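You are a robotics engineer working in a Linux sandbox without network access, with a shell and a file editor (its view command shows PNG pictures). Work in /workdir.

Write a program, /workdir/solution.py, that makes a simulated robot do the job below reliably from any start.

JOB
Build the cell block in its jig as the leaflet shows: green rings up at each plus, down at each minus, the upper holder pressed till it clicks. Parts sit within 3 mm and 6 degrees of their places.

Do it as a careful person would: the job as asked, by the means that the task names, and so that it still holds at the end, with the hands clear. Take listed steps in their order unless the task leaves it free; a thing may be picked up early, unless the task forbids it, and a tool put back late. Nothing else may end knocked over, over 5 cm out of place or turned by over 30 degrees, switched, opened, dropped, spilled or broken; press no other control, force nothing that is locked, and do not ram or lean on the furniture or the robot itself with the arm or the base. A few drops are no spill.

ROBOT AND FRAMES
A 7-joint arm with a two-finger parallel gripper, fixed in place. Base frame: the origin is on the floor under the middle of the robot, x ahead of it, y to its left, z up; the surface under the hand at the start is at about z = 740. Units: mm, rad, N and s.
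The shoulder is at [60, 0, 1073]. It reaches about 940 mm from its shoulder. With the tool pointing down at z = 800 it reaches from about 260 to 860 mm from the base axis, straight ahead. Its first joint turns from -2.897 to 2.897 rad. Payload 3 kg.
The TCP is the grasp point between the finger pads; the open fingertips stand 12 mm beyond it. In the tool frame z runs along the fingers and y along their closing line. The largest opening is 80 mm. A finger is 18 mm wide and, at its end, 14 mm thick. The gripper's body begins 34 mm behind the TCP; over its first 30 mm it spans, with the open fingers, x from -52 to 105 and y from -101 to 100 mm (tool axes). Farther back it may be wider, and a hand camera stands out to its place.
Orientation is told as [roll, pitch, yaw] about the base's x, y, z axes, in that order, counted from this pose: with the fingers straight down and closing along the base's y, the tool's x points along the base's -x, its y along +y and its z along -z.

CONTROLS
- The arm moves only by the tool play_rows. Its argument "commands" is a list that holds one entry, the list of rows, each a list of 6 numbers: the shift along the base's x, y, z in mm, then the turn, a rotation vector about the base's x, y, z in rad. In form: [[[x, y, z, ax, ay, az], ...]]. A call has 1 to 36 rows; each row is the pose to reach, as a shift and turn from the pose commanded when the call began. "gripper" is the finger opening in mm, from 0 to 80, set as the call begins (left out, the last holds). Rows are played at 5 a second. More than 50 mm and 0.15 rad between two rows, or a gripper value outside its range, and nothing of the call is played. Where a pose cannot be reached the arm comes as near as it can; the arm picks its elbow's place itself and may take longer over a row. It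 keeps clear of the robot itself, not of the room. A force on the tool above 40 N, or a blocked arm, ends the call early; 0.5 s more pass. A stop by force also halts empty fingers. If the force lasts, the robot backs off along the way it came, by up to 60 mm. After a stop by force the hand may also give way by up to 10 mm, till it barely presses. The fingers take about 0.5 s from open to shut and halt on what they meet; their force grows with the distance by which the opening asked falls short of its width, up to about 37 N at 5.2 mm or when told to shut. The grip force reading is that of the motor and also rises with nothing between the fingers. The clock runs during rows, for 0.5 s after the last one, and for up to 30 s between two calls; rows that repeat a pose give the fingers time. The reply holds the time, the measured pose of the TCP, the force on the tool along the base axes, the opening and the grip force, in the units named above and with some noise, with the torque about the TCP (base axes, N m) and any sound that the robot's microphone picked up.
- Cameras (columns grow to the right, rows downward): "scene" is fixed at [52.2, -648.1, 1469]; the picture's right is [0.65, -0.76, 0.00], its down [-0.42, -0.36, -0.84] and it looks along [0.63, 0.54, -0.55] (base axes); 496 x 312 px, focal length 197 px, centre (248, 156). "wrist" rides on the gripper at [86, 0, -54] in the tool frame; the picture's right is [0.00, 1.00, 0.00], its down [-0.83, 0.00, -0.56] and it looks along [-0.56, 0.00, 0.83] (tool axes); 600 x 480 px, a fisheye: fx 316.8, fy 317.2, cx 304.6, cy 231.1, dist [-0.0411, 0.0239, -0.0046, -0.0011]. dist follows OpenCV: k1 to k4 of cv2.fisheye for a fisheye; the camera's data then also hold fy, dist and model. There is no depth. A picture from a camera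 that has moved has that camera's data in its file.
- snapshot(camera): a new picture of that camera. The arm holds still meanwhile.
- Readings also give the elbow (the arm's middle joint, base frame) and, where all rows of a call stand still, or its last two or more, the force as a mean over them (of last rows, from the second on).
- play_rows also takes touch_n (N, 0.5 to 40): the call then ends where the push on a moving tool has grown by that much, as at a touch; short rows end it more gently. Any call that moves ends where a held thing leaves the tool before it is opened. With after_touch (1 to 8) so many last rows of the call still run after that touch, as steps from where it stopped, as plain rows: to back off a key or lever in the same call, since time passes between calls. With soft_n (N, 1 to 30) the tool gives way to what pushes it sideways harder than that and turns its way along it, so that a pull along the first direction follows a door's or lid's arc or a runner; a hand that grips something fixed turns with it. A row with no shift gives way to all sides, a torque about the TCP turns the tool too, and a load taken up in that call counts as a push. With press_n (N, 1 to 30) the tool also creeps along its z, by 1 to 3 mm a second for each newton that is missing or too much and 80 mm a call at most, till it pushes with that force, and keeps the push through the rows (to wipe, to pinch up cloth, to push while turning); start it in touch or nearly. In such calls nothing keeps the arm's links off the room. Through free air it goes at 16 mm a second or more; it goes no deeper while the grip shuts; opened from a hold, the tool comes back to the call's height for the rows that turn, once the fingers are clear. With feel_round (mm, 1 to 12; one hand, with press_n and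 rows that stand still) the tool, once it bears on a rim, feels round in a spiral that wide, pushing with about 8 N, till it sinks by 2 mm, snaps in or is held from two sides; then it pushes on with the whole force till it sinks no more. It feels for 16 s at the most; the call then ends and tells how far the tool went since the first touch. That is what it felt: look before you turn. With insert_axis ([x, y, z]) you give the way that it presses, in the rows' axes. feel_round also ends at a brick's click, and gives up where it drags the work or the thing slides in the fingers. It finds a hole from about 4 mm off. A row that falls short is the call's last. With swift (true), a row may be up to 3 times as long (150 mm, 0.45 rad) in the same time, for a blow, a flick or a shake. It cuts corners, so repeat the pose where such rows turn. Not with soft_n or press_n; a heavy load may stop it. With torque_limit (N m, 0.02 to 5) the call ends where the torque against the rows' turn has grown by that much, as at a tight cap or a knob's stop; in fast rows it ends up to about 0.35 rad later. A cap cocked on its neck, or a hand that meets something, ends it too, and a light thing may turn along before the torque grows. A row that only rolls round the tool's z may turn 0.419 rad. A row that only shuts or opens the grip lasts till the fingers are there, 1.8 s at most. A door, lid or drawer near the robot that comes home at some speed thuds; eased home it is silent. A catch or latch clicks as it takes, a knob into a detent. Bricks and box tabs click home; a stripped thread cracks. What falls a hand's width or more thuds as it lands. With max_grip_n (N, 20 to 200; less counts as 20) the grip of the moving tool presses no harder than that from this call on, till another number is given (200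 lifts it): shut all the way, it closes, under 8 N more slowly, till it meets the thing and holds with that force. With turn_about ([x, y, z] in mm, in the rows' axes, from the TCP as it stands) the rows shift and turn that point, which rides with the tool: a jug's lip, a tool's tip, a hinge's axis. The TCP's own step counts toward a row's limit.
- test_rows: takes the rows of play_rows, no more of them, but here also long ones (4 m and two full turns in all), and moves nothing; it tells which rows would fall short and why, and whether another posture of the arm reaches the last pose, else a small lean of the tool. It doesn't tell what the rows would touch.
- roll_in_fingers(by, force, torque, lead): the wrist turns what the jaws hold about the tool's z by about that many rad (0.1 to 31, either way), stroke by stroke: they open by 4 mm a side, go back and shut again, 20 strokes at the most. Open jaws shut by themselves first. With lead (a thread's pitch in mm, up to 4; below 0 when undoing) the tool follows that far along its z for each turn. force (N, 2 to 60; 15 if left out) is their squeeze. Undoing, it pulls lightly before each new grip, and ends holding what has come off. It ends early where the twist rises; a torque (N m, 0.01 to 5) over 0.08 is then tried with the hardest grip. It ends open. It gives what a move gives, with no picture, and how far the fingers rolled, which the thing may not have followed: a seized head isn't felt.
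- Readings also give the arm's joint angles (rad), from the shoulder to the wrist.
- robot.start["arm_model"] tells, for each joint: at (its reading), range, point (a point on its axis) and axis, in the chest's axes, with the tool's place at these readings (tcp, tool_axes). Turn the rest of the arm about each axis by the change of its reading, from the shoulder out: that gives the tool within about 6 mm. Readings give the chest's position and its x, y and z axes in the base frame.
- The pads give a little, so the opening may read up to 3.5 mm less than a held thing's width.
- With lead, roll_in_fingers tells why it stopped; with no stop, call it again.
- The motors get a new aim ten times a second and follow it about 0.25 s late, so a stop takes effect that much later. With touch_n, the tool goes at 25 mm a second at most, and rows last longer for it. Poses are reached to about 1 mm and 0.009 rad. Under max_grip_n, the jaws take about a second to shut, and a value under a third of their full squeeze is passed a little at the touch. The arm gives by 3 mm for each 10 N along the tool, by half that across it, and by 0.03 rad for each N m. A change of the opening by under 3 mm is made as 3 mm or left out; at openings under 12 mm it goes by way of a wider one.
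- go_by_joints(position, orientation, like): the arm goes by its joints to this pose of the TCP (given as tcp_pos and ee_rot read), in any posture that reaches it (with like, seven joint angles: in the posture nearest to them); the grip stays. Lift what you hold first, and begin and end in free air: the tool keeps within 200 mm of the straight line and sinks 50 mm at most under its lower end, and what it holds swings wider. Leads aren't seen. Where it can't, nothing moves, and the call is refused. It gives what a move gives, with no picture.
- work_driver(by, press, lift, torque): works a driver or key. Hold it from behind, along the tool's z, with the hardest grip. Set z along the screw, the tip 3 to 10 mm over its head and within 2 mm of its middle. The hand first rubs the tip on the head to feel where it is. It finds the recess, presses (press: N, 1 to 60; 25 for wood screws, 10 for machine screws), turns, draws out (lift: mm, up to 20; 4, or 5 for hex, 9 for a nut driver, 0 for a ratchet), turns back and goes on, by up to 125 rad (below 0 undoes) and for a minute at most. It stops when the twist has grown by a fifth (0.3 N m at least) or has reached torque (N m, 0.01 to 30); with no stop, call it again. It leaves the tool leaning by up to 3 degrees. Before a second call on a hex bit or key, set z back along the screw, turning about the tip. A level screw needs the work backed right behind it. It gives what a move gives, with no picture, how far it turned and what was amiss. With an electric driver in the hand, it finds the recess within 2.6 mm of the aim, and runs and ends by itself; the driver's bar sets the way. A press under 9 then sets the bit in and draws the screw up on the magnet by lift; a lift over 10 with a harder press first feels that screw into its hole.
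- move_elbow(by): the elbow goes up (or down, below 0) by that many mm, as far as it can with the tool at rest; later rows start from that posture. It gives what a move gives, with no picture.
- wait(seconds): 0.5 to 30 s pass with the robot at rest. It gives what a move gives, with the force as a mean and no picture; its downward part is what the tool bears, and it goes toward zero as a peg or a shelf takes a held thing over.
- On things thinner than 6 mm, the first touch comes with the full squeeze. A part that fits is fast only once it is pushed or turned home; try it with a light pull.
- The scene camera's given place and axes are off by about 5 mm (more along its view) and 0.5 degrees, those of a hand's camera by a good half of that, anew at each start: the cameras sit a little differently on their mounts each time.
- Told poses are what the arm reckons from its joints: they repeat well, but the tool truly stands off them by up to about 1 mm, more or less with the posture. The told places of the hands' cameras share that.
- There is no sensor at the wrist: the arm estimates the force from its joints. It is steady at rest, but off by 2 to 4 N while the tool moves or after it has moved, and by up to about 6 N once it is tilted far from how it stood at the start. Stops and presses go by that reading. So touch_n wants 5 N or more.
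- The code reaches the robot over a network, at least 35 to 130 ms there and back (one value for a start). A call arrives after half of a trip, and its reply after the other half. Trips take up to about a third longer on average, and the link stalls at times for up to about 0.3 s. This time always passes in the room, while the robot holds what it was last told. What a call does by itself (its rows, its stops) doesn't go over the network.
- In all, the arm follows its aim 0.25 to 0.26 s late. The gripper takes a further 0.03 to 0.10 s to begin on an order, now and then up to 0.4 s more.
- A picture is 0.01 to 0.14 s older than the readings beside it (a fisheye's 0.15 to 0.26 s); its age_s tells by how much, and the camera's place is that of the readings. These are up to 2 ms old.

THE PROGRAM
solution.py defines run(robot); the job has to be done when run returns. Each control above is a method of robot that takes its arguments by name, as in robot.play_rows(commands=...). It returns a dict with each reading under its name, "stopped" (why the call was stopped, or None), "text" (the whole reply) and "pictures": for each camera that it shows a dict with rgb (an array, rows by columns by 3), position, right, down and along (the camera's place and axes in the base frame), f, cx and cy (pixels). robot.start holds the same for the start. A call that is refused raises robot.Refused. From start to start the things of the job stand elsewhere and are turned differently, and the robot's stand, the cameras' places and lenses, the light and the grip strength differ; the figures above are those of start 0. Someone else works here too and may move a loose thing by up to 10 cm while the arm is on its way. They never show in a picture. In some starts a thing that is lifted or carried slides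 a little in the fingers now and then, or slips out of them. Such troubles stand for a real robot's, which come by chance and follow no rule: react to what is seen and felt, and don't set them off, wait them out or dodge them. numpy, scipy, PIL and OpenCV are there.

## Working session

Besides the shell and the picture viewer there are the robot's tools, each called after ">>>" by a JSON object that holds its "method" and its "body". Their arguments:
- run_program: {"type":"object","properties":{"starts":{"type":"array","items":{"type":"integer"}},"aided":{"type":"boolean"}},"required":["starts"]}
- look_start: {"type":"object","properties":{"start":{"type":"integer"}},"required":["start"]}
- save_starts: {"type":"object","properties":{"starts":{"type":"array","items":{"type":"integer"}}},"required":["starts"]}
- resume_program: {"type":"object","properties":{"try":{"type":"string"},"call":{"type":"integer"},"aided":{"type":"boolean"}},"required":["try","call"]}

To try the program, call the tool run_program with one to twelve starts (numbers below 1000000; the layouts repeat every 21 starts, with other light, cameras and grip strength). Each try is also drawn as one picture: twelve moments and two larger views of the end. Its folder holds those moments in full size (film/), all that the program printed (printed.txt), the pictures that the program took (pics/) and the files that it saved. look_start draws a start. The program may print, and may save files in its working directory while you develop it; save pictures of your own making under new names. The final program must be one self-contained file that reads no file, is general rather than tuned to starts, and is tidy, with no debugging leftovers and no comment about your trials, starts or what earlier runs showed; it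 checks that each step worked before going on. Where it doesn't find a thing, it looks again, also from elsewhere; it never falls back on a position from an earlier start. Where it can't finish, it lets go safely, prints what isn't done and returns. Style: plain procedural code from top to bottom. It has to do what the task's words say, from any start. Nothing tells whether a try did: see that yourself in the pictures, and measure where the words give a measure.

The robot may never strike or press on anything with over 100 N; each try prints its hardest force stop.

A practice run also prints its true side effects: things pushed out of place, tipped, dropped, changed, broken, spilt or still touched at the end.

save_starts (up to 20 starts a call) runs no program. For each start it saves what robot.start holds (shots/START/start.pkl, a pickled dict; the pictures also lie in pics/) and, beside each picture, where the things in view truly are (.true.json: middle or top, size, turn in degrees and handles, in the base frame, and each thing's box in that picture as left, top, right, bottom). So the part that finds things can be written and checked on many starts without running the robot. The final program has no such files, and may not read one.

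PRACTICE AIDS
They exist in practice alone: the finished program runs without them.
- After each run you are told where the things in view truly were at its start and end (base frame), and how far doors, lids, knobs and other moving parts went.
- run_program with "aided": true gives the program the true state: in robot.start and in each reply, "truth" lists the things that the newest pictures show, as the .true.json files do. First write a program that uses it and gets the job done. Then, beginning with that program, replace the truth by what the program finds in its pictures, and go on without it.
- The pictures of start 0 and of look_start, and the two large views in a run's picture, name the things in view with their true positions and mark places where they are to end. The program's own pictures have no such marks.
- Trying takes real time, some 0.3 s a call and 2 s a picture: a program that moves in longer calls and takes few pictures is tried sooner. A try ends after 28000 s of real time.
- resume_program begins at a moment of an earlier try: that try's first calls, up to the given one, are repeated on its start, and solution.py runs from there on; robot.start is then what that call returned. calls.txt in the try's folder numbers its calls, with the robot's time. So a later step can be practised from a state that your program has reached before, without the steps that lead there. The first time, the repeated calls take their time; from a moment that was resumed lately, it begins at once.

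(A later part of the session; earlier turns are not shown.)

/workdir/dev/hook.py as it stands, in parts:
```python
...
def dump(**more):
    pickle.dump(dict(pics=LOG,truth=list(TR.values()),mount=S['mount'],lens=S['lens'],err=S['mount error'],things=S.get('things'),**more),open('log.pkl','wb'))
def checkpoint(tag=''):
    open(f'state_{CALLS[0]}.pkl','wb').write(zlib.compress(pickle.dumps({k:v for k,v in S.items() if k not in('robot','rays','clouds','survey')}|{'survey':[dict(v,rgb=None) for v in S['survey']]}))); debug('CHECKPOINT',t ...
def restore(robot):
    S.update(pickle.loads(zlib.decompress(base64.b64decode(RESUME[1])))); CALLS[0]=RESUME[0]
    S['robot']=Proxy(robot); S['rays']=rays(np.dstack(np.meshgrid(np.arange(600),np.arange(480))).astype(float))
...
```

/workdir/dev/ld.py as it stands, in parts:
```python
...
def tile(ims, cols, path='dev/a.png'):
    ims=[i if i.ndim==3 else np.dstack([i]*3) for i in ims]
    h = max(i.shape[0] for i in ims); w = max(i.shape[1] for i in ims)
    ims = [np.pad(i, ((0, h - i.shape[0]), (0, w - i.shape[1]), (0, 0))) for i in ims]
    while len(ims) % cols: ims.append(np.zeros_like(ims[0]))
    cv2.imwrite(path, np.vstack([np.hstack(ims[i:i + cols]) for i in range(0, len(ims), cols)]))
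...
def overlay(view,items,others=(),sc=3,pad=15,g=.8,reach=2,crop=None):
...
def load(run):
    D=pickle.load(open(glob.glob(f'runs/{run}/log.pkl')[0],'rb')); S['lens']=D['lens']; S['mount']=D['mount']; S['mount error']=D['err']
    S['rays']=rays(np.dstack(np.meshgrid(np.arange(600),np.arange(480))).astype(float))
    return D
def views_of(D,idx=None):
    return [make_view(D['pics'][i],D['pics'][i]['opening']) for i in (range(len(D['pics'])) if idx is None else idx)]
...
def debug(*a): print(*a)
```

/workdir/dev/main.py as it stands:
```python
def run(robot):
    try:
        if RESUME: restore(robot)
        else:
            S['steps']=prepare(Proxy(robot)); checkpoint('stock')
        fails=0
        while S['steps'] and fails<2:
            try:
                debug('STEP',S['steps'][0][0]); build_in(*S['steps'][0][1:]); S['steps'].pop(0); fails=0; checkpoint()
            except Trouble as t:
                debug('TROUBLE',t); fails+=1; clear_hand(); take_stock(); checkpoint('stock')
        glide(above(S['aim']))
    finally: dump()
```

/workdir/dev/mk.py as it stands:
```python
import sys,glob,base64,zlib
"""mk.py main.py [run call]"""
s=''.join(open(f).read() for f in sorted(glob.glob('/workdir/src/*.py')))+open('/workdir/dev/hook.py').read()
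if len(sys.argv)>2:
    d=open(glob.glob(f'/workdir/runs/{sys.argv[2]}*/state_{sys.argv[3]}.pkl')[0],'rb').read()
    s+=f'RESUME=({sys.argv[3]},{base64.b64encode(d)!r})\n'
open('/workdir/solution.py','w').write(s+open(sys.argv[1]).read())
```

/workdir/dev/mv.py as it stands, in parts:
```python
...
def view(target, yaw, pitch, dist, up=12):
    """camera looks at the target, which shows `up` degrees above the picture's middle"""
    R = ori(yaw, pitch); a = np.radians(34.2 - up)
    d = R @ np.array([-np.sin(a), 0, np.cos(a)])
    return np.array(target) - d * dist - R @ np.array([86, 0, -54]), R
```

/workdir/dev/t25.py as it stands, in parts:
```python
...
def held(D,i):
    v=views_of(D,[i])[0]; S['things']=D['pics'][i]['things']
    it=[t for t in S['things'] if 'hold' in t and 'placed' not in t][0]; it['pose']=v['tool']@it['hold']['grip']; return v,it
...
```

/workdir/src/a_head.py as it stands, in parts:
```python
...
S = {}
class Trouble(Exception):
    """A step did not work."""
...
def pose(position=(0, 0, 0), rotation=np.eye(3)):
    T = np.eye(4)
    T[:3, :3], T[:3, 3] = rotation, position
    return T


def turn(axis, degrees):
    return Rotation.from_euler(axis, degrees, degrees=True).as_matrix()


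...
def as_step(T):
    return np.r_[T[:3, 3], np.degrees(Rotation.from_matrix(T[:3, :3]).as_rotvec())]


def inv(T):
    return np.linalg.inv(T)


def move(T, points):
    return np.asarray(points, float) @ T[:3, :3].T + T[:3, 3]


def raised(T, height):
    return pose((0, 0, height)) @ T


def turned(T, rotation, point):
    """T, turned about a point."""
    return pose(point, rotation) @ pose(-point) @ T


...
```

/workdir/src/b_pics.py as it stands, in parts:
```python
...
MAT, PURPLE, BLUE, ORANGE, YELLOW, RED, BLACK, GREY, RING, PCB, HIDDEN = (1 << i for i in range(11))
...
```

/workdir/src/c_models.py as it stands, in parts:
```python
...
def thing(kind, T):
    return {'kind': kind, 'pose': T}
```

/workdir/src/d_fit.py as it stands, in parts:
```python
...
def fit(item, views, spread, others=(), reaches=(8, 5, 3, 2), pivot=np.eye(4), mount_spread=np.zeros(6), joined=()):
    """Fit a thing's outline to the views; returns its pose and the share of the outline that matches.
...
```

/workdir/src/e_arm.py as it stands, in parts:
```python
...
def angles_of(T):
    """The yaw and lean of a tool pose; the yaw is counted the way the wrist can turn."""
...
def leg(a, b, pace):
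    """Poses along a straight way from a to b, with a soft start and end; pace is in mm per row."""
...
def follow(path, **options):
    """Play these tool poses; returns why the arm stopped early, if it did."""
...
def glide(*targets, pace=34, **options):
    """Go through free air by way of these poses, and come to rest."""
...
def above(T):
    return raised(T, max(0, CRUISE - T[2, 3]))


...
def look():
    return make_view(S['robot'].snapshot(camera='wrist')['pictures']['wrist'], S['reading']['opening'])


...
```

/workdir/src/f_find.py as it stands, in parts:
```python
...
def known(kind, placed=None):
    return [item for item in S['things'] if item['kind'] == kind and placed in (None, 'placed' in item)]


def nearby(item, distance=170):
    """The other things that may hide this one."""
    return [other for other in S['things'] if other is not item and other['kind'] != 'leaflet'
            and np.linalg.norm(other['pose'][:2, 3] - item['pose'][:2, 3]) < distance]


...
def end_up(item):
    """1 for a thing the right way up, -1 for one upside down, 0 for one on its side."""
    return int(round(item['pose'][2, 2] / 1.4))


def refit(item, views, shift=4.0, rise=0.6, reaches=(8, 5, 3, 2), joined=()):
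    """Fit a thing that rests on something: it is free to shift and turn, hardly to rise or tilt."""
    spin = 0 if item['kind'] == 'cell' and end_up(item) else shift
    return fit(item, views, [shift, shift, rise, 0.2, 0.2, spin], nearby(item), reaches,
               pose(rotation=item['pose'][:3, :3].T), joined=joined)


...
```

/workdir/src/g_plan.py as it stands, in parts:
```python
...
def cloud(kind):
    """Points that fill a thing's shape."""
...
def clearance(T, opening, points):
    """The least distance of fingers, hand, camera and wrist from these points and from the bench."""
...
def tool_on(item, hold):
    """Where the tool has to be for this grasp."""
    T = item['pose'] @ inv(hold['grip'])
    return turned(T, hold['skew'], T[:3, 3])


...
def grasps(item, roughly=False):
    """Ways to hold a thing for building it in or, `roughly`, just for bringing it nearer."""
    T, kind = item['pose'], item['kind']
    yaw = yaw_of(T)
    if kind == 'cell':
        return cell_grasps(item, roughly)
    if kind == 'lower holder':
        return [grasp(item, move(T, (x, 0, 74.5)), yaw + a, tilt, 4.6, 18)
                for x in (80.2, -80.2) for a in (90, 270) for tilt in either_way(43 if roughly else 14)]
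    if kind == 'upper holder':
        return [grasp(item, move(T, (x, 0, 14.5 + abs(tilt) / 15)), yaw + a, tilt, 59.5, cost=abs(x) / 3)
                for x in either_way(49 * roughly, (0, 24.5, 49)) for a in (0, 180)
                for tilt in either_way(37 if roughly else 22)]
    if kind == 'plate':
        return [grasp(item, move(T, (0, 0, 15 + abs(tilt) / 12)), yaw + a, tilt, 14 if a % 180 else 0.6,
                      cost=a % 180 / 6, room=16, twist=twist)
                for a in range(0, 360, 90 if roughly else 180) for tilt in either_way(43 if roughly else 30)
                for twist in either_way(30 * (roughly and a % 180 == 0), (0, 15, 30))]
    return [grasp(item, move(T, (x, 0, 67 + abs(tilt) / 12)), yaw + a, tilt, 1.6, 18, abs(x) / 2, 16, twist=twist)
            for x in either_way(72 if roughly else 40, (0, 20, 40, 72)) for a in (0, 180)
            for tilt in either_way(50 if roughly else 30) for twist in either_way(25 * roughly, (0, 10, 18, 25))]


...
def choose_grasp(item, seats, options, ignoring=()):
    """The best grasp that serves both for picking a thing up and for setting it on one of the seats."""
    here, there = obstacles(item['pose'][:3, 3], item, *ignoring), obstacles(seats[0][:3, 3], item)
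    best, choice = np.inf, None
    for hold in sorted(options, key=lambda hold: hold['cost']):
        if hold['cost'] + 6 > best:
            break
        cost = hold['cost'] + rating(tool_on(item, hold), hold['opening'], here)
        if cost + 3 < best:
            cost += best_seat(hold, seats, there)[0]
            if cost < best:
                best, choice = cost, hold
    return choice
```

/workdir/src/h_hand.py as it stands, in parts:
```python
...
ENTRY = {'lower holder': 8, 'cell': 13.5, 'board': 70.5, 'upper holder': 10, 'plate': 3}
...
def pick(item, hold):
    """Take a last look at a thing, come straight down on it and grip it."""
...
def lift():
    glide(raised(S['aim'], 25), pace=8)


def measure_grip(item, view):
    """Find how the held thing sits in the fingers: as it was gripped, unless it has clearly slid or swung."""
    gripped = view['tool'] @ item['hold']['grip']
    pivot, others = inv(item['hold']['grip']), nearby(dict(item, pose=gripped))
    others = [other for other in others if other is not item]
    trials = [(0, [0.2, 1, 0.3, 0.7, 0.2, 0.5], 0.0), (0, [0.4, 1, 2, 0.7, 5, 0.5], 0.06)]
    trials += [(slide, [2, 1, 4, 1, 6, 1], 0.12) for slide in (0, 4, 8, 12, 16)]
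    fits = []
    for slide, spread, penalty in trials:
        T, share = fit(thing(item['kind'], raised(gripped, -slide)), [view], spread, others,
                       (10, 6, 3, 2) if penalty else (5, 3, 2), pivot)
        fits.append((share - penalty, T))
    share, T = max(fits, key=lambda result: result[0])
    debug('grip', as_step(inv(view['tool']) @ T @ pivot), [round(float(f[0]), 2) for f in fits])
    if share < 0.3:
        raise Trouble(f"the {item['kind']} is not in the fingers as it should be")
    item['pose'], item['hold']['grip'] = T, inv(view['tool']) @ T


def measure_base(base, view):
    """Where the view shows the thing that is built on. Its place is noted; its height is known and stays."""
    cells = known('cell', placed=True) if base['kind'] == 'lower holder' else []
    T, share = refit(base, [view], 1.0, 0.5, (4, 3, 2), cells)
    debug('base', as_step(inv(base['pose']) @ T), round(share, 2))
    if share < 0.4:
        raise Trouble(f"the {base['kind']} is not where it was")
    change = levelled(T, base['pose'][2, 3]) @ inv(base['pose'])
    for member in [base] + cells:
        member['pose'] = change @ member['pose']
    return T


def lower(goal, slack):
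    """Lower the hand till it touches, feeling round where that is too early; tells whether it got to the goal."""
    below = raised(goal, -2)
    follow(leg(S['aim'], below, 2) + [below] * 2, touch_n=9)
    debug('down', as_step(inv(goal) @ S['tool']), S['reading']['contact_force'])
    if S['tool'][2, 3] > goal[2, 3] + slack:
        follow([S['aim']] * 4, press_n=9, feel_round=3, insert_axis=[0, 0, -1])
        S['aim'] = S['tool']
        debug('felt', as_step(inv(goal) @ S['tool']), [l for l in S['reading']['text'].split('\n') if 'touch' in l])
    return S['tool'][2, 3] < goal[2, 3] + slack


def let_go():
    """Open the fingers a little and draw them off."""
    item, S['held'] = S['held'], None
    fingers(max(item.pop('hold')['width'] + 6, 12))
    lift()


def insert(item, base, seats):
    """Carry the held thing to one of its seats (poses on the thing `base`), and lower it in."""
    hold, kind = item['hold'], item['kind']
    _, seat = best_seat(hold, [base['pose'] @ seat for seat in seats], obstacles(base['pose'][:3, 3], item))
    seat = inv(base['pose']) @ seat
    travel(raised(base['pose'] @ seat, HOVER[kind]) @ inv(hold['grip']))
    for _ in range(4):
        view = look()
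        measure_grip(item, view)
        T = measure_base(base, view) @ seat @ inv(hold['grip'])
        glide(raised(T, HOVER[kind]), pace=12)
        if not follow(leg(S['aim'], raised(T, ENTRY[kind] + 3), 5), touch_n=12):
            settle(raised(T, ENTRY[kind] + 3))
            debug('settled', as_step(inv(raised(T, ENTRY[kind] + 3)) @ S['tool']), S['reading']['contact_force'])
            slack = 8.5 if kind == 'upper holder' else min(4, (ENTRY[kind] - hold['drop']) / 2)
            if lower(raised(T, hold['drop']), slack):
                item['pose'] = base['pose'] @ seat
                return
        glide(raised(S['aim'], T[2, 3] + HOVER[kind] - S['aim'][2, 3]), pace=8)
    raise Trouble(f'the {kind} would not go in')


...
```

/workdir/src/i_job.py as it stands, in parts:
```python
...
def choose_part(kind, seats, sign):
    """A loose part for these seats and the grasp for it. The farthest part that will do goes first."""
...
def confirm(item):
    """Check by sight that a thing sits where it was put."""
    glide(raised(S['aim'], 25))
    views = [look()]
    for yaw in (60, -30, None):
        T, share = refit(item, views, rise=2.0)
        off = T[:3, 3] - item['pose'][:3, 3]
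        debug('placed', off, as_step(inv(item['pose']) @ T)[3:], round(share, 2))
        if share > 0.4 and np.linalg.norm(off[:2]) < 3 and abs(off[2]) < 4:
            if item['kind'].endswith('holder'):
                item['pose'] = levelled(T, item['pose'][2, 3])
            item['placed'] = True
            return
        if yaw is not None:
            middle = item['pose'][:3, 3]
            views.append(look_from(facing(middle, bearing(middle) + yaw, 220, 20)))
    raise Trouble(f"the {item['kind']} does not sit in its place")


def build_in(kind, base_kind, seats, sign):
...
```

View /workdir/dev/a.png

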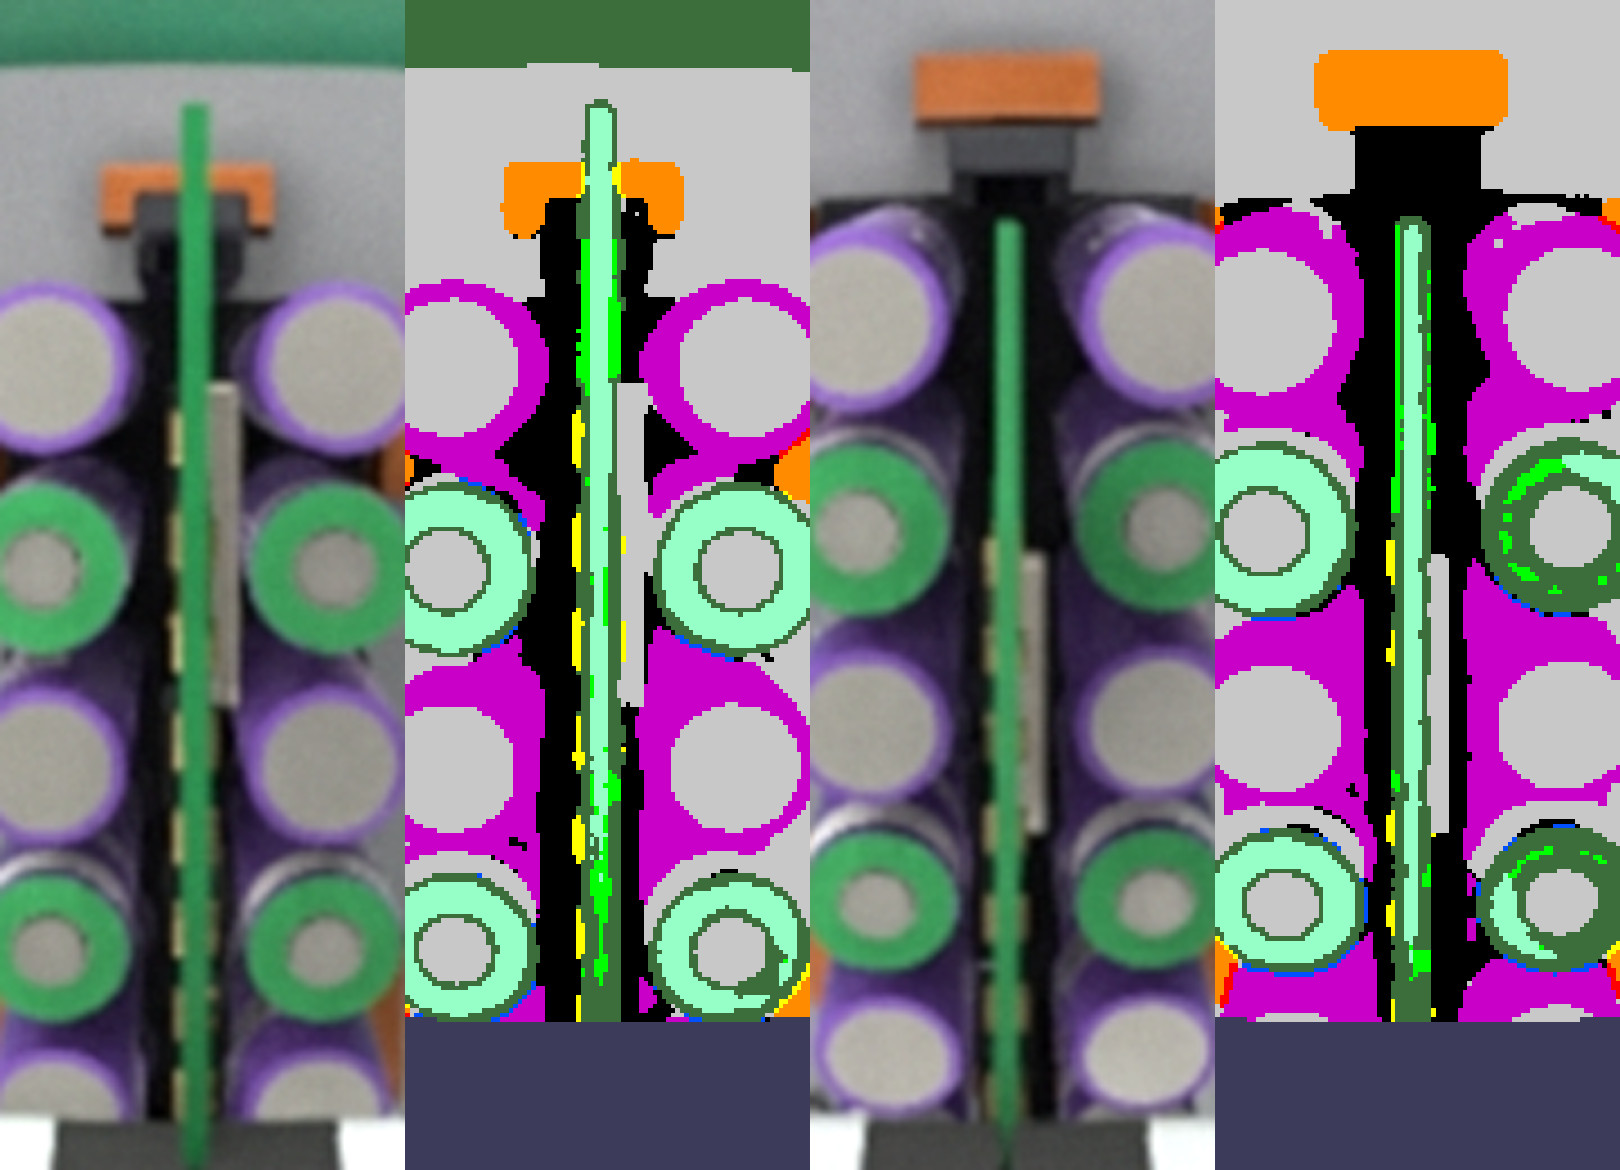

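```bash
cd /workdir && cat > dev/t28.py <<'E'
exec(open('/workdir/dev/ld.py').read())
exec(open('dev/t25.py').read().split("if __name__")[0])
D=load('012_start16')
ims=[]
def greens(view): return dict(view,label=np.where(view['label']&(MAT|RING),PCB,view['label']).astype(np.uint16))
for i in (4,5):
    v,it=held(D,i); v=greens(v)
    if i==4: g0=it['hold']['grip'].copy()
    it['hold']['grip']=g0; it['pose']=v['tool']@g0
    pivot=inv(g0)
    for spread,re in (([0.2,1,0.3,0.2,0.2,0.2],(5,3,2)),([0.2,1,0.3,0.7,0.2,0.5],(5,3,2)),([0.4,1,2,0.2,5,0.2],(10,6,3,2)),([0.4,1,2,0.2,5,0.2],(40,20,10,6,3,2))):
        T,sh=fit(it,[v],spread,nearby(it),re,pivot)
        print(i,as_step(inv(v['tool'])@T@pivot),sh)
    it['pose']=T
    ims.append(overlay(v,[it],nearby(it),sc=4.5,crop=(260,80,350,340)))
    base=known('lower holder')[0]; T=measure_base(base,v); print(as_step(inv(T)@it['pose']))
    ims.append(overlay(v,[base]+known('cell'),[it]+known('jig'),sc=4.5,crop=(260,80,350,340)))
tile(ims,4)
E
python dev/t28.py
```

```text
4 [ 0.12  0.55  0.07  0.05  0.05 -0.23] 0.8412698412698413
4 [ 0.12  0.69  0.08  0.12  0.03 -0.3 ] 0.7936507936507936
4 [ 0.28  0.38 -1.45 -0.03  0.46 -0.1 ] 0.8387096774193549
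4 [ 0.27  0.47 -1.27 -0.01  0.36 -0.18] 0.8387096774193549
base [-0.24 -0.12 -0.26 -0.1   0.02 -0.18] 0.59
[-0.01  0.09 94.33 -0.1  -0.65  0.46]
5 [-0.02  0.16 -0.04  0.39 -0.03  0.42] 0.5238095238095238
5 [-0.02  0.16 -0.03  0.4  -0.04  0.45] 0.5396825396825397
5 [ -0.04   0.38   1.89  -0.24 -10.2   -0.08] 0.7241379310344828
5 [ -0.13   0.53  -0.07  -0.13 -18.59  -0.21] 0.8596491228070176
base [-0.21 -0.12 -0.21 -0.08 -0.04 -0.15] 0.6
[-24.5    2.12  99.5    0.35  27.27  -0.46]
```

View /workdir/dev/a.png

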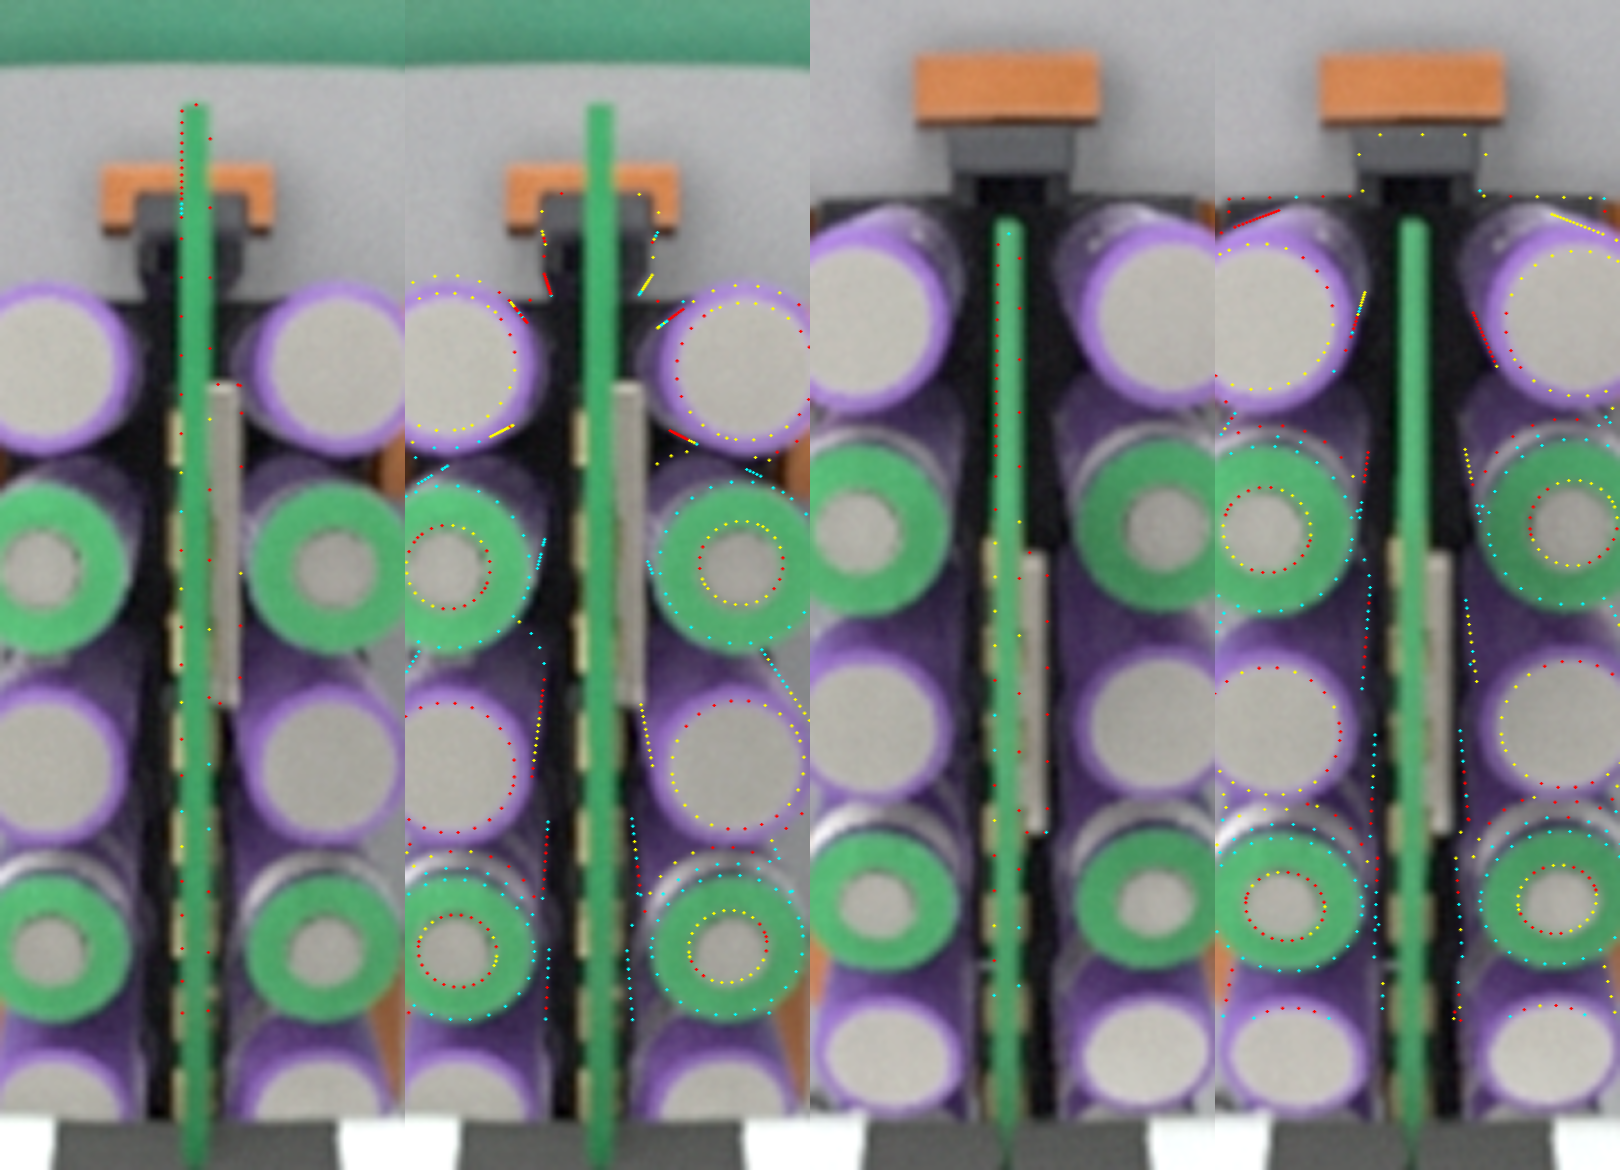

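```bash
cd /workdir && python - <<'E'
import re
p='src/h_hand.py'; s=open(p).read()
a=s.index('def measure_grip'); b=s.index('def measure_base')
s=s[:a]+'''def over_the_block(item, view):
    """The board's lit edge is as pale as the mat; over the jig, though, any green will do for it."""
    if item['kind'] != 'board':
        return view
    return dict(view, label=np.where(view['label'] & (MAT | RING), PCB, view['label']))


def measure_grip(item, view):
    """Find how the held thing sits in the fingers: as it was gripped, unless it has clearly slid or swung."""
    item['pose'] = view['tool'] @ item['hold']['grip']
    pivot, others, view = inv(item['hold']['grip']), nearby(item), over_the_block(item, view)
    play = 0.25 if item['kind'] == 'board' else 0.6
    trials = [(0, 0, [0.2, 1, 0.3, play, 0.2, play], 0.0), (0, 0, [0.4, 1, 2, play, 5, play], 0.06)]
    trials += [(slide, swing, [2, 1, 4, play, 6, play], 0.12)
               for slide, swing in [(4 * k, 0) for k in range(5)] + [(0, a) for a in (-16, -8, 8, 16)]]
    fits = []
    for slide, swing, spread, penalty in trials:
        start = raised(view['tool'] @ pose(rotation=turn('y', swing)) @ item['hold']['grip'], -slide)
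        T, share = fit(thing(item['kind'], start), [view], spread, others, (10, 6, 3, 2) if penalty else (5, 3, 2), pivot)
        fits.append((share - penalty, T))
    share, T = max(fits, key=lambda result: result[0])
    debug('grip', as_step(inv(view['tool']) @ T @ pivot), [round(float(f[0]), 2) for f in fits])
    if share < 0.3:
        raise Trouble(f"the {item['kind']} is not in the fingers as it should be")
    item['pose'], item['hold']['grip'] = T, inv(view['tool']) @ T


'''+s[b:]
a=s.index('def lower('); b=s.index('def let_go')
s=s[:a]+'''def lower(item, goal):
    """Lower a held thing till it touches, feeling round where that is too early; tells whether it is in."""
    kind, below = item['kind'], raised(goal, -2)
    slack = 8.5 if kind == 'upper holder' else min(4, (ENTRY[kind] - item['hold']['drop']) / 2)
    follow(leg(S['aim'], below, 2) + [below] * 2, touch_n=9)
    debug('down', as_step(inv(goal) @ S['tool']), S['reading']['contact_force'])
    if kind == 'board':
        measure_grip(item, look())
        return S['tool'][2, 3] < goal[2, 3] + slack and abs(item['pose'][2, 0]) < 0.05
    if S['tool'][2, 3] > goal[2, 3] + slack:
        follow([S['aim']] * 4, press_n=9, feel_round=3, insert_axis=[0, 0, -1])
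        S['aim'] = S['tool']
        debug('felt', as_step(inv(goal) @ S['tool']), [l for l in S['reading']['text'].split('\\n') if 'touch' in l])
    return S['tool'][2, 3] < goal[2, 3] + slack


'''+s[b:]
s=s.replace('''            slack = 8.5 if kind == 'upper holder' else min(4, (ENTRY[kind] - hold['drop']) / 2)
            if lower(raised(T, hold['drop']), slack):''','''            if lower(item, raised(T, hold['drop'])):''')
open(p,'w').write(s)
p='src/i_job.py'; s=open(p).read()
s=s.replace("T, share = refit(item, views, rise=2.0)","T, share = refit(item, [over_the_block(item, view) for view in views], rise=2.0)")
open(p,'w').write(s)
p='src/g_plan.py'; s=open(p).read()
s=s.replace('''    best, choice = np.inf, None
''','''    own = move(item['pose'], cloud(item['kind']))
    best, choice = np.inf, None
''')
s=s.replace('''        if cost + 3 < best:
''','''        if cost + 3 < best and clearance(tool_on(item, hold), hold['opening'], own) > 1.2:
''')
s=s.replace("move(T, (x, 0, 74.5))","move(T, (x, 0, 74.5 + abs(tilt) / 12))")
open(p,'w').write(s)
E
cat > dev/m_board.py <<'E'
def run(robot):
    try:
        restore(robot)
        debug('STEP',S['steps'][0][0]); build_in(*S['steps'][0][1:]); S['steps'].pop(0); checkpoint()
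        glide(above(S['aim']))
        kind,base_kind,seats,sign=S['steps'][0][1:]
        base = known(base_kind, placed=True)[0]
        item, hold = choose_part(kind, [base['pose'] @ seat for seat in seats], sign)
        debug('PART', kind, item['pose'][:3, 3], angles_of(tool_on(item, hold)), inv(hold['grip'])[:3, 3])
        pick(item, hold); lift(); insert(item, base, seats); look(); checkpoint('upper resting')
    finally: dump()
E
python dev/mk.py dev/m_board.py 011_start16 298
```

```text
(no output)
```

>>> {"method": "resume_program", "body": {"try": "011_start16", "call": 298}}

```text
start 16: the program ran to its end; ended at 669 s after 42 calls; force stops 0; side effects: wj upper is still touched; picture: runs/013_start16/film.png
truly, at the start (base frame, mm): black lower holder middle [729.0, 205.0, 776.0], turned 70.0 degrees; green sensing board middle [719.0, 525.0, 781.0], turned 3.0 degrees; banded cell middle [846.0, -150.0, 775.0], turned -70.0 degrees; banded cell middle [540.0, -213.0, 775.0], turned 101.0 degrees; banded cell middle [711.0, -264.0, 781.0], turned 116.0 degrees; banded cell middle [665.0, -266.0, 781.0], turned 69.0 degrees; banded cell middle [779.0, -136.0, 775.0], turned 82.0 degrees; banded cell middle [623.0, 267.0, 775.0], turned 136.0 degrees; banded cell middle [662.0, -174.0, 781.0], turned -119.0 degrees; banded cell middle [739.0, 339.0, 781.0], turned -160.0 degrees; banded cell middle [807.0, 439.0, 775.0], turned 57.0 degrees; banded cell middle [553.0, 378.0, 775.0], turned -70.0 degrees; banded cell middle [688.0, 379.0, 781.0], turned 59.0 degrees; banded cell middle [727.0, 430.0, 781.0], turned 12.0 degrees; tabbed nickel plate middle [651.0, -400.0, 750.0], turned -165.0 degrees; tabbed nickel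 plate middle [912.0, -197.0, 750.0], turned 85.0 degrees
truly, at the end (base frame, mm): black lower holder middle [595.0, 101.0, 786.0], turned 90.0 degrees; banded cell middle [613.0, 113.0, 787.0], turned -38.0 degrees; banded cell middle [578.0, 64.0, 787.0], turned 132.0 degrees; banded cell middle [578.0, 88.0, 787.0], turned 55.0 degrees; banded cell middle [613.0, 64.0, 787.0], turned 112.0 degrees; banded cell middle [577.0, 39.0, 787.0], turned 169.0 degrees; banded cell middle [613.0, 88.0, 787.0], turned -130.0 degrees; banded cell middle [613.0, 39.0, 787.0], turned 87.0 degrees; tabbed nickel plate middle [651.0, -400.0, 750.0], turned -165.0 degrees; tabbed nickel plate middle [912.0, -197.0, 750.0], turned 85.0 degrees; tabbed nickel plate middle [888.0, -294.0, 750.0], turned 84.0 degrees; blue upper holder middle [595.0, 101.0, 829.0], turned 91.0 degrees; yellow cell caddy middle [709.0, 382.0, 752.0], turned -82.0 degrees; yellow cell caddy middle [686.0, -219.0, 752.0], turned -88.0 degrees; leaflet middle [966.0, 150.0, 873.0], turned -93.0 degrees
[298 p-1] STEP board
[302 p1] locate board [0.79 0.16 0.69] 0.92
[302 p1] chips 0.7063671566707959
[302 p1] locate board [0.   0.04 0.1 ] 0.92
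[302 p1] PART board [719.15 526.27 746.96] [183.18   1.22 -21.97] [-0.    0.   68.83]
[304 p2] locate stand [-0.32 -0.27  0.05] 0.99
[306 p3] locate stand [ 0.21 -0.01 -0.24] 0.97
[309 p3] pick board [ 0.23  0.16 -0.56  0.06  0.1   0.07] width 0.9 40.3
[312 p4] grip [-0.03  1.28 -0.11  0.01 -0.06 -0.26] [0.9, 0.89, 0.75, 0.75, 0.8, 0.78, 0.47, 0.64, 0.77, 0.72, 0.75]
[312 p4] base [-0.51 -0.02 -0.44 -0.09  0.05 -0.22] 0.68
[318 p4] settled [-0.11  0.28  0.28  0.26  0.44 -0.01] [-0.6, 0.6, -1.2]
[319 p4] down [-0.1   0.38  0.5   0.23  0.33  0.2 ] [-3.3, -1.5, 4.8]
[320 p5] grip [ 0.32 -0.48 -0.01 -0.02  0.15  0.03] [0.56, 0.25, 0.3, 0.24, 0.42, 0.5, 0.3, 0.39, 0.17, 0.2, 0.27]
[324 p6] placed [-0.7  -0.21  0.39] [0.13 0.   0.37] 0.84
[324 p6] CHECKPOINT 
[325 p6] PART upper holder [746.97 -43.33 739.15] [19.48 -0.    0.  ] [-0.  -0.  14.5]
[327 p7] locate upper holder [-0.11 -0.28  1.47] 0.95
[329 p8] locate upper holder [ 0.37  0.46 -0.77] 0.8
[332 p8] pick upper holder [ 0.    0.06 -0.34  0.2   0.14  0.07] width 59.7 39.8
[335 p9] grip [ 0.31  1.07  0.55 -0.08  0.33 -0.02] [0.96, 0.9, 0.84, 0.84, 0.84, 0.84, 0.84, 0.81, 0.84, 0.84, 0.09]
[335 p9] base [ 0.44 -1.91 -0.74  0.16 -0.17  1.64] 0.83
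[338 p9] settled [-0.09  0.07  0.37  0.22  0.01 -0.02] [-1.0, -0.2, 0.5]
[339 p9] down [ 1.03 -0.38 -8.33  0.11 -0.1  -0.02] [-2.0, -2.8, 0.5]
[340 p10] CHECKPOINT upper resting
```

```bash
cd /workdir && cat > dev/t28.py <<'E'
exec(open('/workdir/dev/ld.py').read())
exec(open('dev/t25.py').read().split("if __name__")[0])
D=load('013_start16')
ims=[]
c=(100,60,500,460)
for i in (5,6):
    v=views_of(D,[i])[0]; S['things']=D['pics'][i]['things']
    ims.append(overlay(v,known('lower holder')+known('cell'),S['things'],sc=2,crop=c))
for i in (9,10):
    v,it=held(D,i)
    if i==9: measure_grip(it,v); measure_base(known('lower holder')[0],v)
    ims.append(overlay(v,known('lower holder')+known('cell')+[it],S['things'],sc=2,crop=c))
tile(ims,2)
E
python dev/t28.py
```

```text
grip [ 0.31  1.07  0.55 -0.08  0.33 -0.02] [0.96, 0.9, 0.84, 0.84, 0.84, 0.84, 0.84, 0.81, 0.84, 0.84, 0.09]
base [ 0.44 -1.91 -0.74  0.16 -0.17  1.64] 0.83
```

View /workdir/dev/a.png

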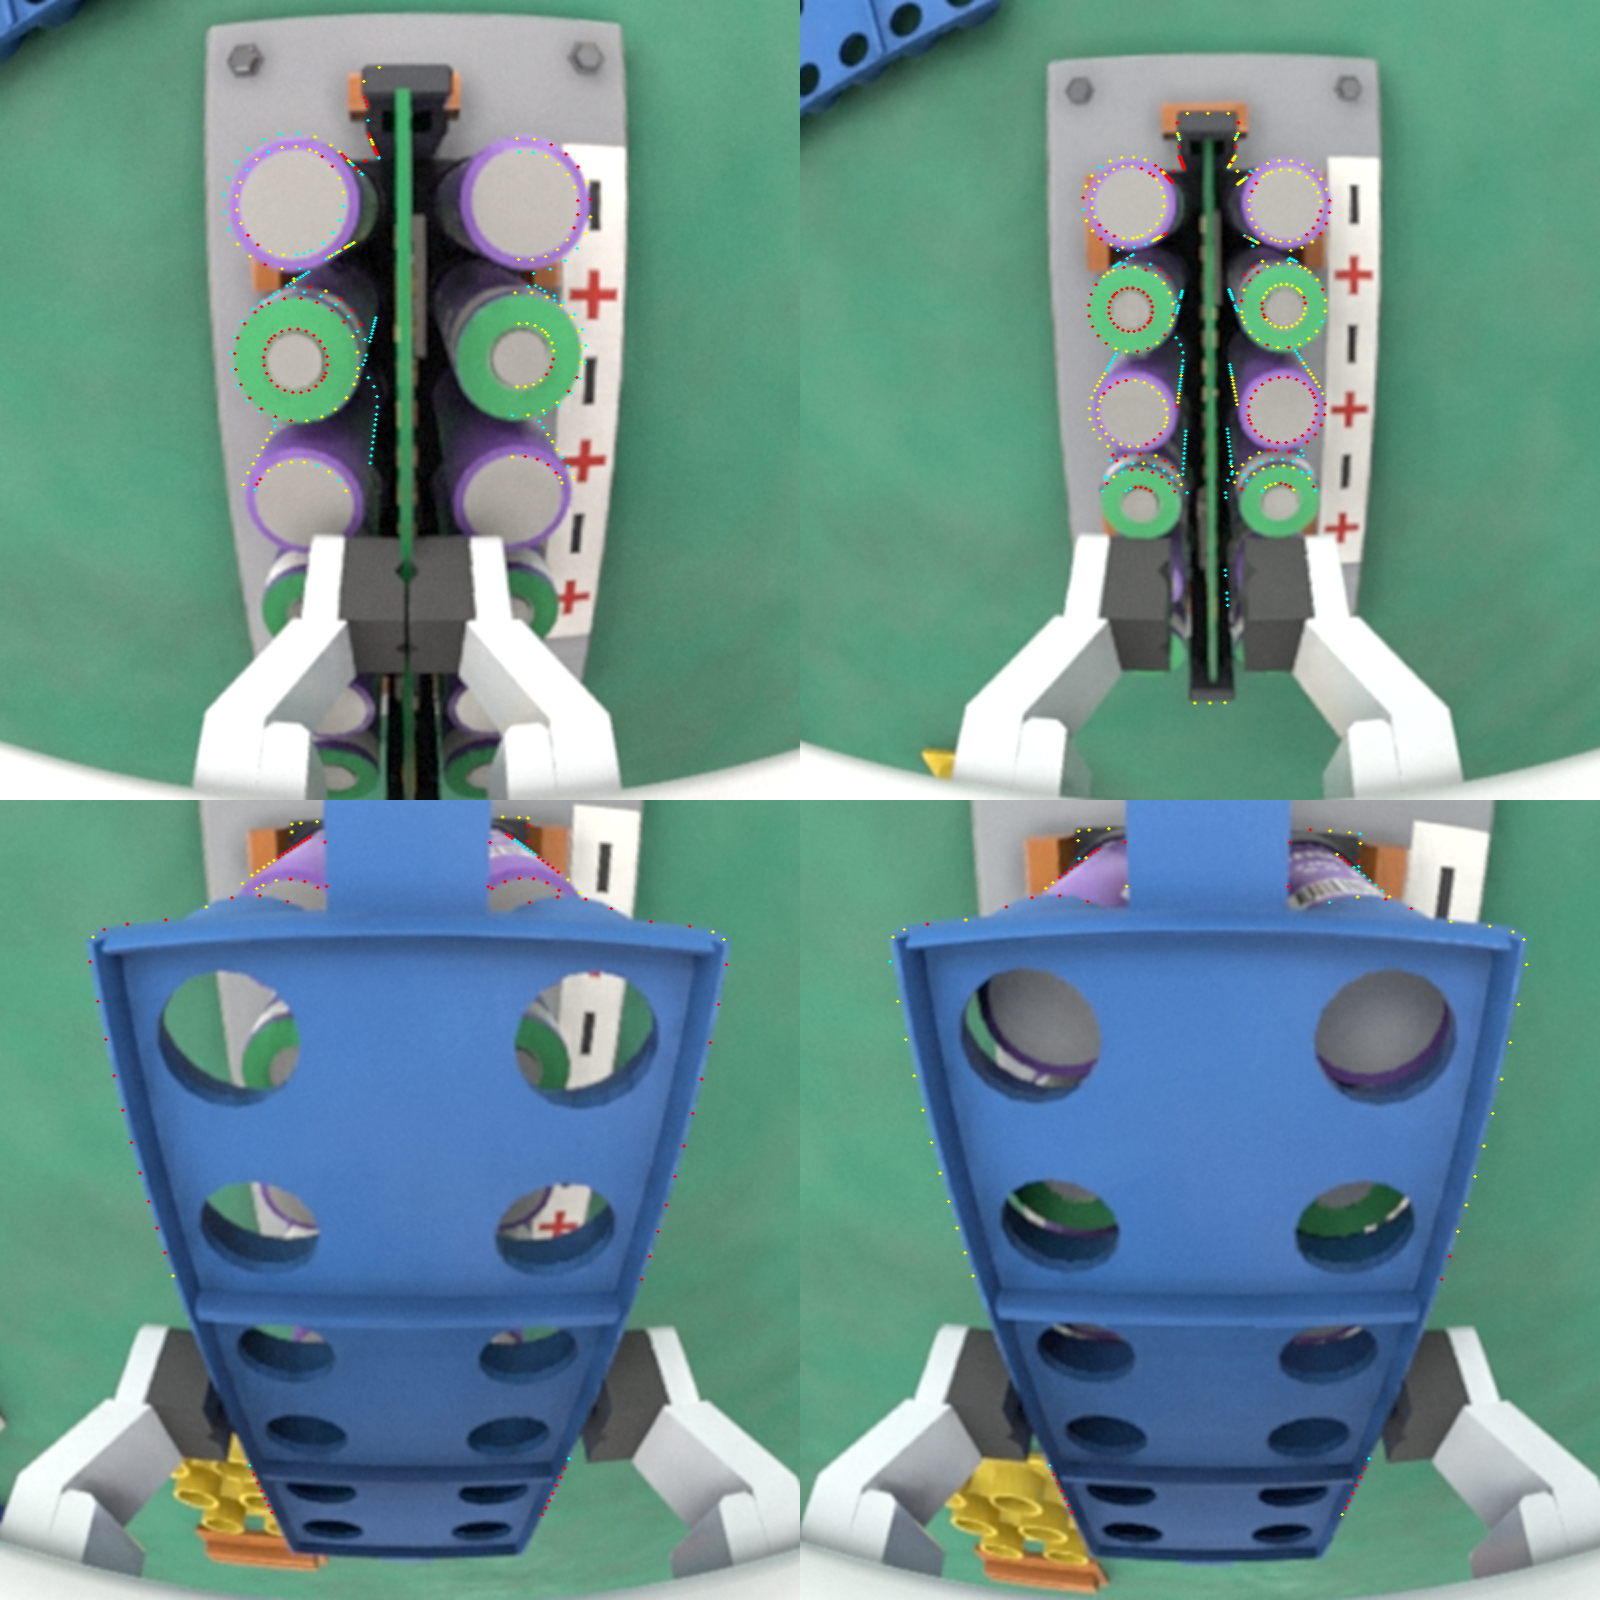

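```bash
cd /workdir && cat > dev/m_press.py <<'E'
def run(robot):
    try:
        restore(robot)
        h=S['held']; goal=h['pose']@inv(h['hold']['grip'])
        for k in range(16):
            st=follow([raised(S['aim'],-1.5)]*3)
            r=S['reading']
            debug(k, round(S['aim'][2,3]-goal[2,3],1), as_step(inv(goal)@S['tool']), r['contact_force'], r['torque'], r['opening'], r.get('heard'), st, [ (t['centre'],t['tilt']) for t in S['truth'] or [] if 'upper' in t['name']])
            if st or r.get('heard'): break
        print(r['text'])
        look(); let_go(); look()
    finally: dump()
E
python dev/mk.py dev/m_press.py 013_start16 340; tail -5 runs/013_start16/calls.txt
```

```text
336 664.5 s play_rows
337 666.2 s play_rows
338 667.5 s play_rows
339 669.2 s play_rows
340 669.4 s snapshot
```

>>> {"method": "resume_program", "body": {"try": "013_start16", "call": 340}}

```text
start 16: the program ran to its end; ended at 693 s after 19 calls; force stops 1, the hardest at 42 N; side effects: none; picture: runs/014_start16/film.png
truly, at the start (base frame, mm): black lower holder middle [729.0, 205.0, 776.0], turned 70.0 degrees; green sensing board middle [719.0, 525.0, 781.0], turned 3.0 degrees; banded cell middle [846.0, -150.0, 775.0], turned -70.0 degrees; banded cell middle [540.0, -213.0, 775.0], turned 101.0 degrees; banded cell middle [711.0, -264.0, 781.0], turned 116.0 degrees; banded cell middle [665.0, -266.0, 781.0], turned 69.0 degrees; banded cell middle [779.0, -136.0, 775.0], turned 82.0 degrees; banded cell middle [623.0, 267.0, 775.0], turned 136.0 degrees; banded cell middle [662.0, -174.0, 781.0], turned -119.0 degrees; banded cell middle [739.0, 339.0, 781.0], turned -160.0 degrees; banded cell middle [807.0, 439.0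, 775.0], turned 57.0 degrees; banded cell middle [553.0, 378.0, 775.0], turned -70.0 degrees; banded cell middle [688.0, 379.0, 781.0], turned 59.0 degrees; banded cell middle [727.0, 430.0, 781.0], turned 12.0 degrees; tabbed nickel plate middle [651.0, -400.0, 750.0], turned -165.0 degrees; tabbed nickel plate middle [912.0, -197.0, 750.0], turned 85.0 degrees
truly, at the end (base frame, mm): black lower holder middle [596.0, 101.0, 786.0], turned 90.0 degrees; banded cell middle [613.0, 113.0, 787.0], turned -38.0 degrees; banded cell middle [578.0, 64.0, 787.0], turned 131.0 degrees; banded cell middle [578.0, 138.0, 787.0], turned -146.0 degrees; banded cell middle [578.0, 88.0, 787.0], turned 55.0 degrees; banded cell middle [613.0, 64.0, 787.0], turned 112.0 degrees; banded cell middle [578.0, 39.0, 787.0], turned 170.0 degrees; banded cell middle [613.0, 88.0, 787.0], turned -129.0 degrees; banded cell middle [614.0, 162.0, 787.0], turned -18.0 degrees; banded cell middle [578.0, 113.0, 787.0], turned -117.0 degrees; banded cell middle [613.0, 39.0, 787.0], turned 87.0 degrees; banded cell middle [613.0, 138.0, 787.0], turned 42.0 degrees; tabbed nickel plate middle [651.0, -400.0, 750.0], turned -165.0 degrees; tabbed nickel plate middle [912.0, -197.0, 750.0], turned 85.0 degrees; tabbed nickel plate middle [888.0, -294.0, 750.0], turned 84.0 degrees; blue upper holder middle [595.0, 100.0, 829.0], turned 91.0 degrees
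one None []
[344 p-1] 3 1.6 [ 0.77 -0.13 -5.8   0.5  -0.33  0.1 ] [-1.2, -3.5, 9.7] [0.47, -0.25, -0.11] 59.7 None None []
[345 p-1] 4 0.1 [ 0.97 -0.32 -5.5   0.5  -0.33 -0.02] [-2.1, -4.1, 12.0] [0.39, -0.27, -0.09] 59.7 None None []
[346 p-1] 5 -1.4 [ 0.98 -0.42 -5.09  0.5  -0.33 -0.02] [-2.9, -4.1, 14.6] [0.34, -0.29, -0.11] 59.7 None None []
[347 p-1] 6 -2.9 [ 0.88 -0.72 -4.19  0.5  -0.22 -0.13] [-1.2, -5.5, 16.7] [0.32, -0.23, -0.07] 59.7 None None []
[348 p-1] 7 -4.4 [ 0.88 -0.72 -4.19  0.5  -0.22 -0.13] [-1.9, -5.6, 19.3] [0.27, -0.2, -0.07] 59.7 None None []
[349 p-1] 8 -5.9 [ 0.88 -0.72 -4.19  0.61 -0.1  -0.13] [-3.3, -6.3, 24.5] [0.25, -0.21, -0.07] 59.7 None None []
[350 p-1] 9 -7.4 [ 0.79 -0.82 -4.19  0.61 -0.05 -0.14] [-3.9, -6.5, 27.0] [0.2, -0.16, -0.09] 59.7 None None []
[351 p-1] 10 -8.9 [ 0.79 -0.82 -4.19  0.61  0.07 -0.14] [-5.1, -7.0, 31.9] [0.16, -0.14, -0.11] 59.7 None None []
[352 p-1] 11 -10.4 [ 0.79 -0.92 -4.09  0.61  0.07 -0.14] [-5.5, -7.3, 34.5] [0.12, -0.09, -0.08] 59.7 None None []
[353 p-1] 12 -11.9 [ 0.78 -0.72 -3.49  0.61  0.18 -0.02] [-6.5, -7.0, 38.0] [0.02, -0.12, -0.12] 59.7 None None []
[354 p-1] 13 -13.4 [ 0.69 -0.81 -2.39  0.61  0.3  -0.14] [-7.4, -7.2, 37.7] [0.01, -0.17, -0.01] 59.7 None None []
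[355 p-1] >> stopped in row 2: the force on the tool passed its limit at 42 N (the readings are from after the stop); the commanded pose is now the measured one {}  -0.0001, 1.0]]
stops so far: 1, the hardest at 42 N
stopped in row 2: the force on the tool passed its limit at 42 N (the readings are from after the stop); the commanded pose is now the measured one
[355 p-1] 14 2.9 [ 0.49 -1.22 -2.89  0.38 -0.05 -0.14] [-4.5, -5.0, 6.6] [0.36, -0.49, 0.01] 59.7 None stopped in row 2: the force on the tool passed its limit at 42 N (the readings are from after the stop); the commanded pose is now the measured one []
t: 688.2
tcp_pos: [595.6, 100.7, 831.5]
ee_rot: [-0.012, -0.002, 1.592]
contact_force: [-4.5, -5.0, 6.6]
torque: [0.36, -0.49, 0.01]
opening: 59.7
gripper_force: 40.3
joint angles: [-0.866, 0.761, 1.037, 2.169, -0.988, 0.789, -0.761]
elbow: [275.0, -143.0, 1273.0]
joints allow a turn about the tool's z of: [4.189, -2.967]
chest position: [-0.0, -0.0, 1073.0]
chest axes: [[1.0, 0.0, 0.0002], [0.0, 1.0, 0.0001], [-0.0002, -0.0001, 1.0]]
stops so far: 1, the hardest at 42 N
stopped in row 2: the force on the tool passed its limit at 42 N (the readings are from after the stop); the commanded pose is now the measured one
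```

```bash
cd /workdir && python - <<'E'
p='src/f_find.py'; s=open(p).read()
s=s.replace('''def refit(item, views, shift=4.0, rise=0.6, reaches=(8, 5, 3, 2), joined=()):''','''def refit(item, views, shift=4.0, rise=0.6, reaches=(8, 5, 3, 2), joined=(), may_turn=True):''')
s=s.replace('''    spin = 0 if item['kind'] == 'cell' and end_up(item) else shift
    return fit(item, views, [shift, shift, rise, 0.2, 0.2, spin], nearby(item), reaches,''','''    spin = 0 if item['kind'] == 'cell' and end_up(item) else shift
    return fit(item, views, np.r_[shift, shift, rise, may_turn * np.array([0.2, 0.2, spin])], nearby(item), reaches,''')
open(p,'w').write(s)
p='src/h_hand.py'; s=open(p).read()
s=s.replace('''    T, share = refit(base, [view], 1.0, 0.5, (4, 3, 2), cells)''','''    # The upper holder hides all but one end of the block, and one end does not tell how the block is turned.
    T, share = refit(base, [view], 1.0, 0.5, (4, 3, 2), cells, may_turn=S['held']['kind'] != 'upper holder')''')
open(p,'w').write(s)
E
cat > dev/m_press.py <<'E'
def run(robot):
    try:
        restore(robot)
        glide(above(S['aim']))
        kind,base_kind,seats,sign=S['steps'][0][1:]
        base = known(base_kind, placed=True)[0]
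        item, hold = choose_part(kind, [base['pose'] @ seat for seat in seats], sign)
        pick(item, hold); lift(); insert(item, base, seats); look(); checkpoint('upper resting')
        h=S['held']; goal=h['pose']@inv(h['hold']['grip'])
        for k in range(16):
            st=follow([raised(S['aim'],-1.5)]*3)
            r=S['reading']
            debug(k, round(S['aim'][2,3]-goal[2,3],1), as_step(inv(goal)@S['tool']), r['contact_force'], r['torque'], r.get('heard'))
            if st or r.get('heard') or r['contact_force'][2]>30: break
        look(); let_go(); look(); checkpoint()
    finally: dump()
E
python dev/mk.py dev/m_press.py 013_start16 324
```

```text
(no output)
```

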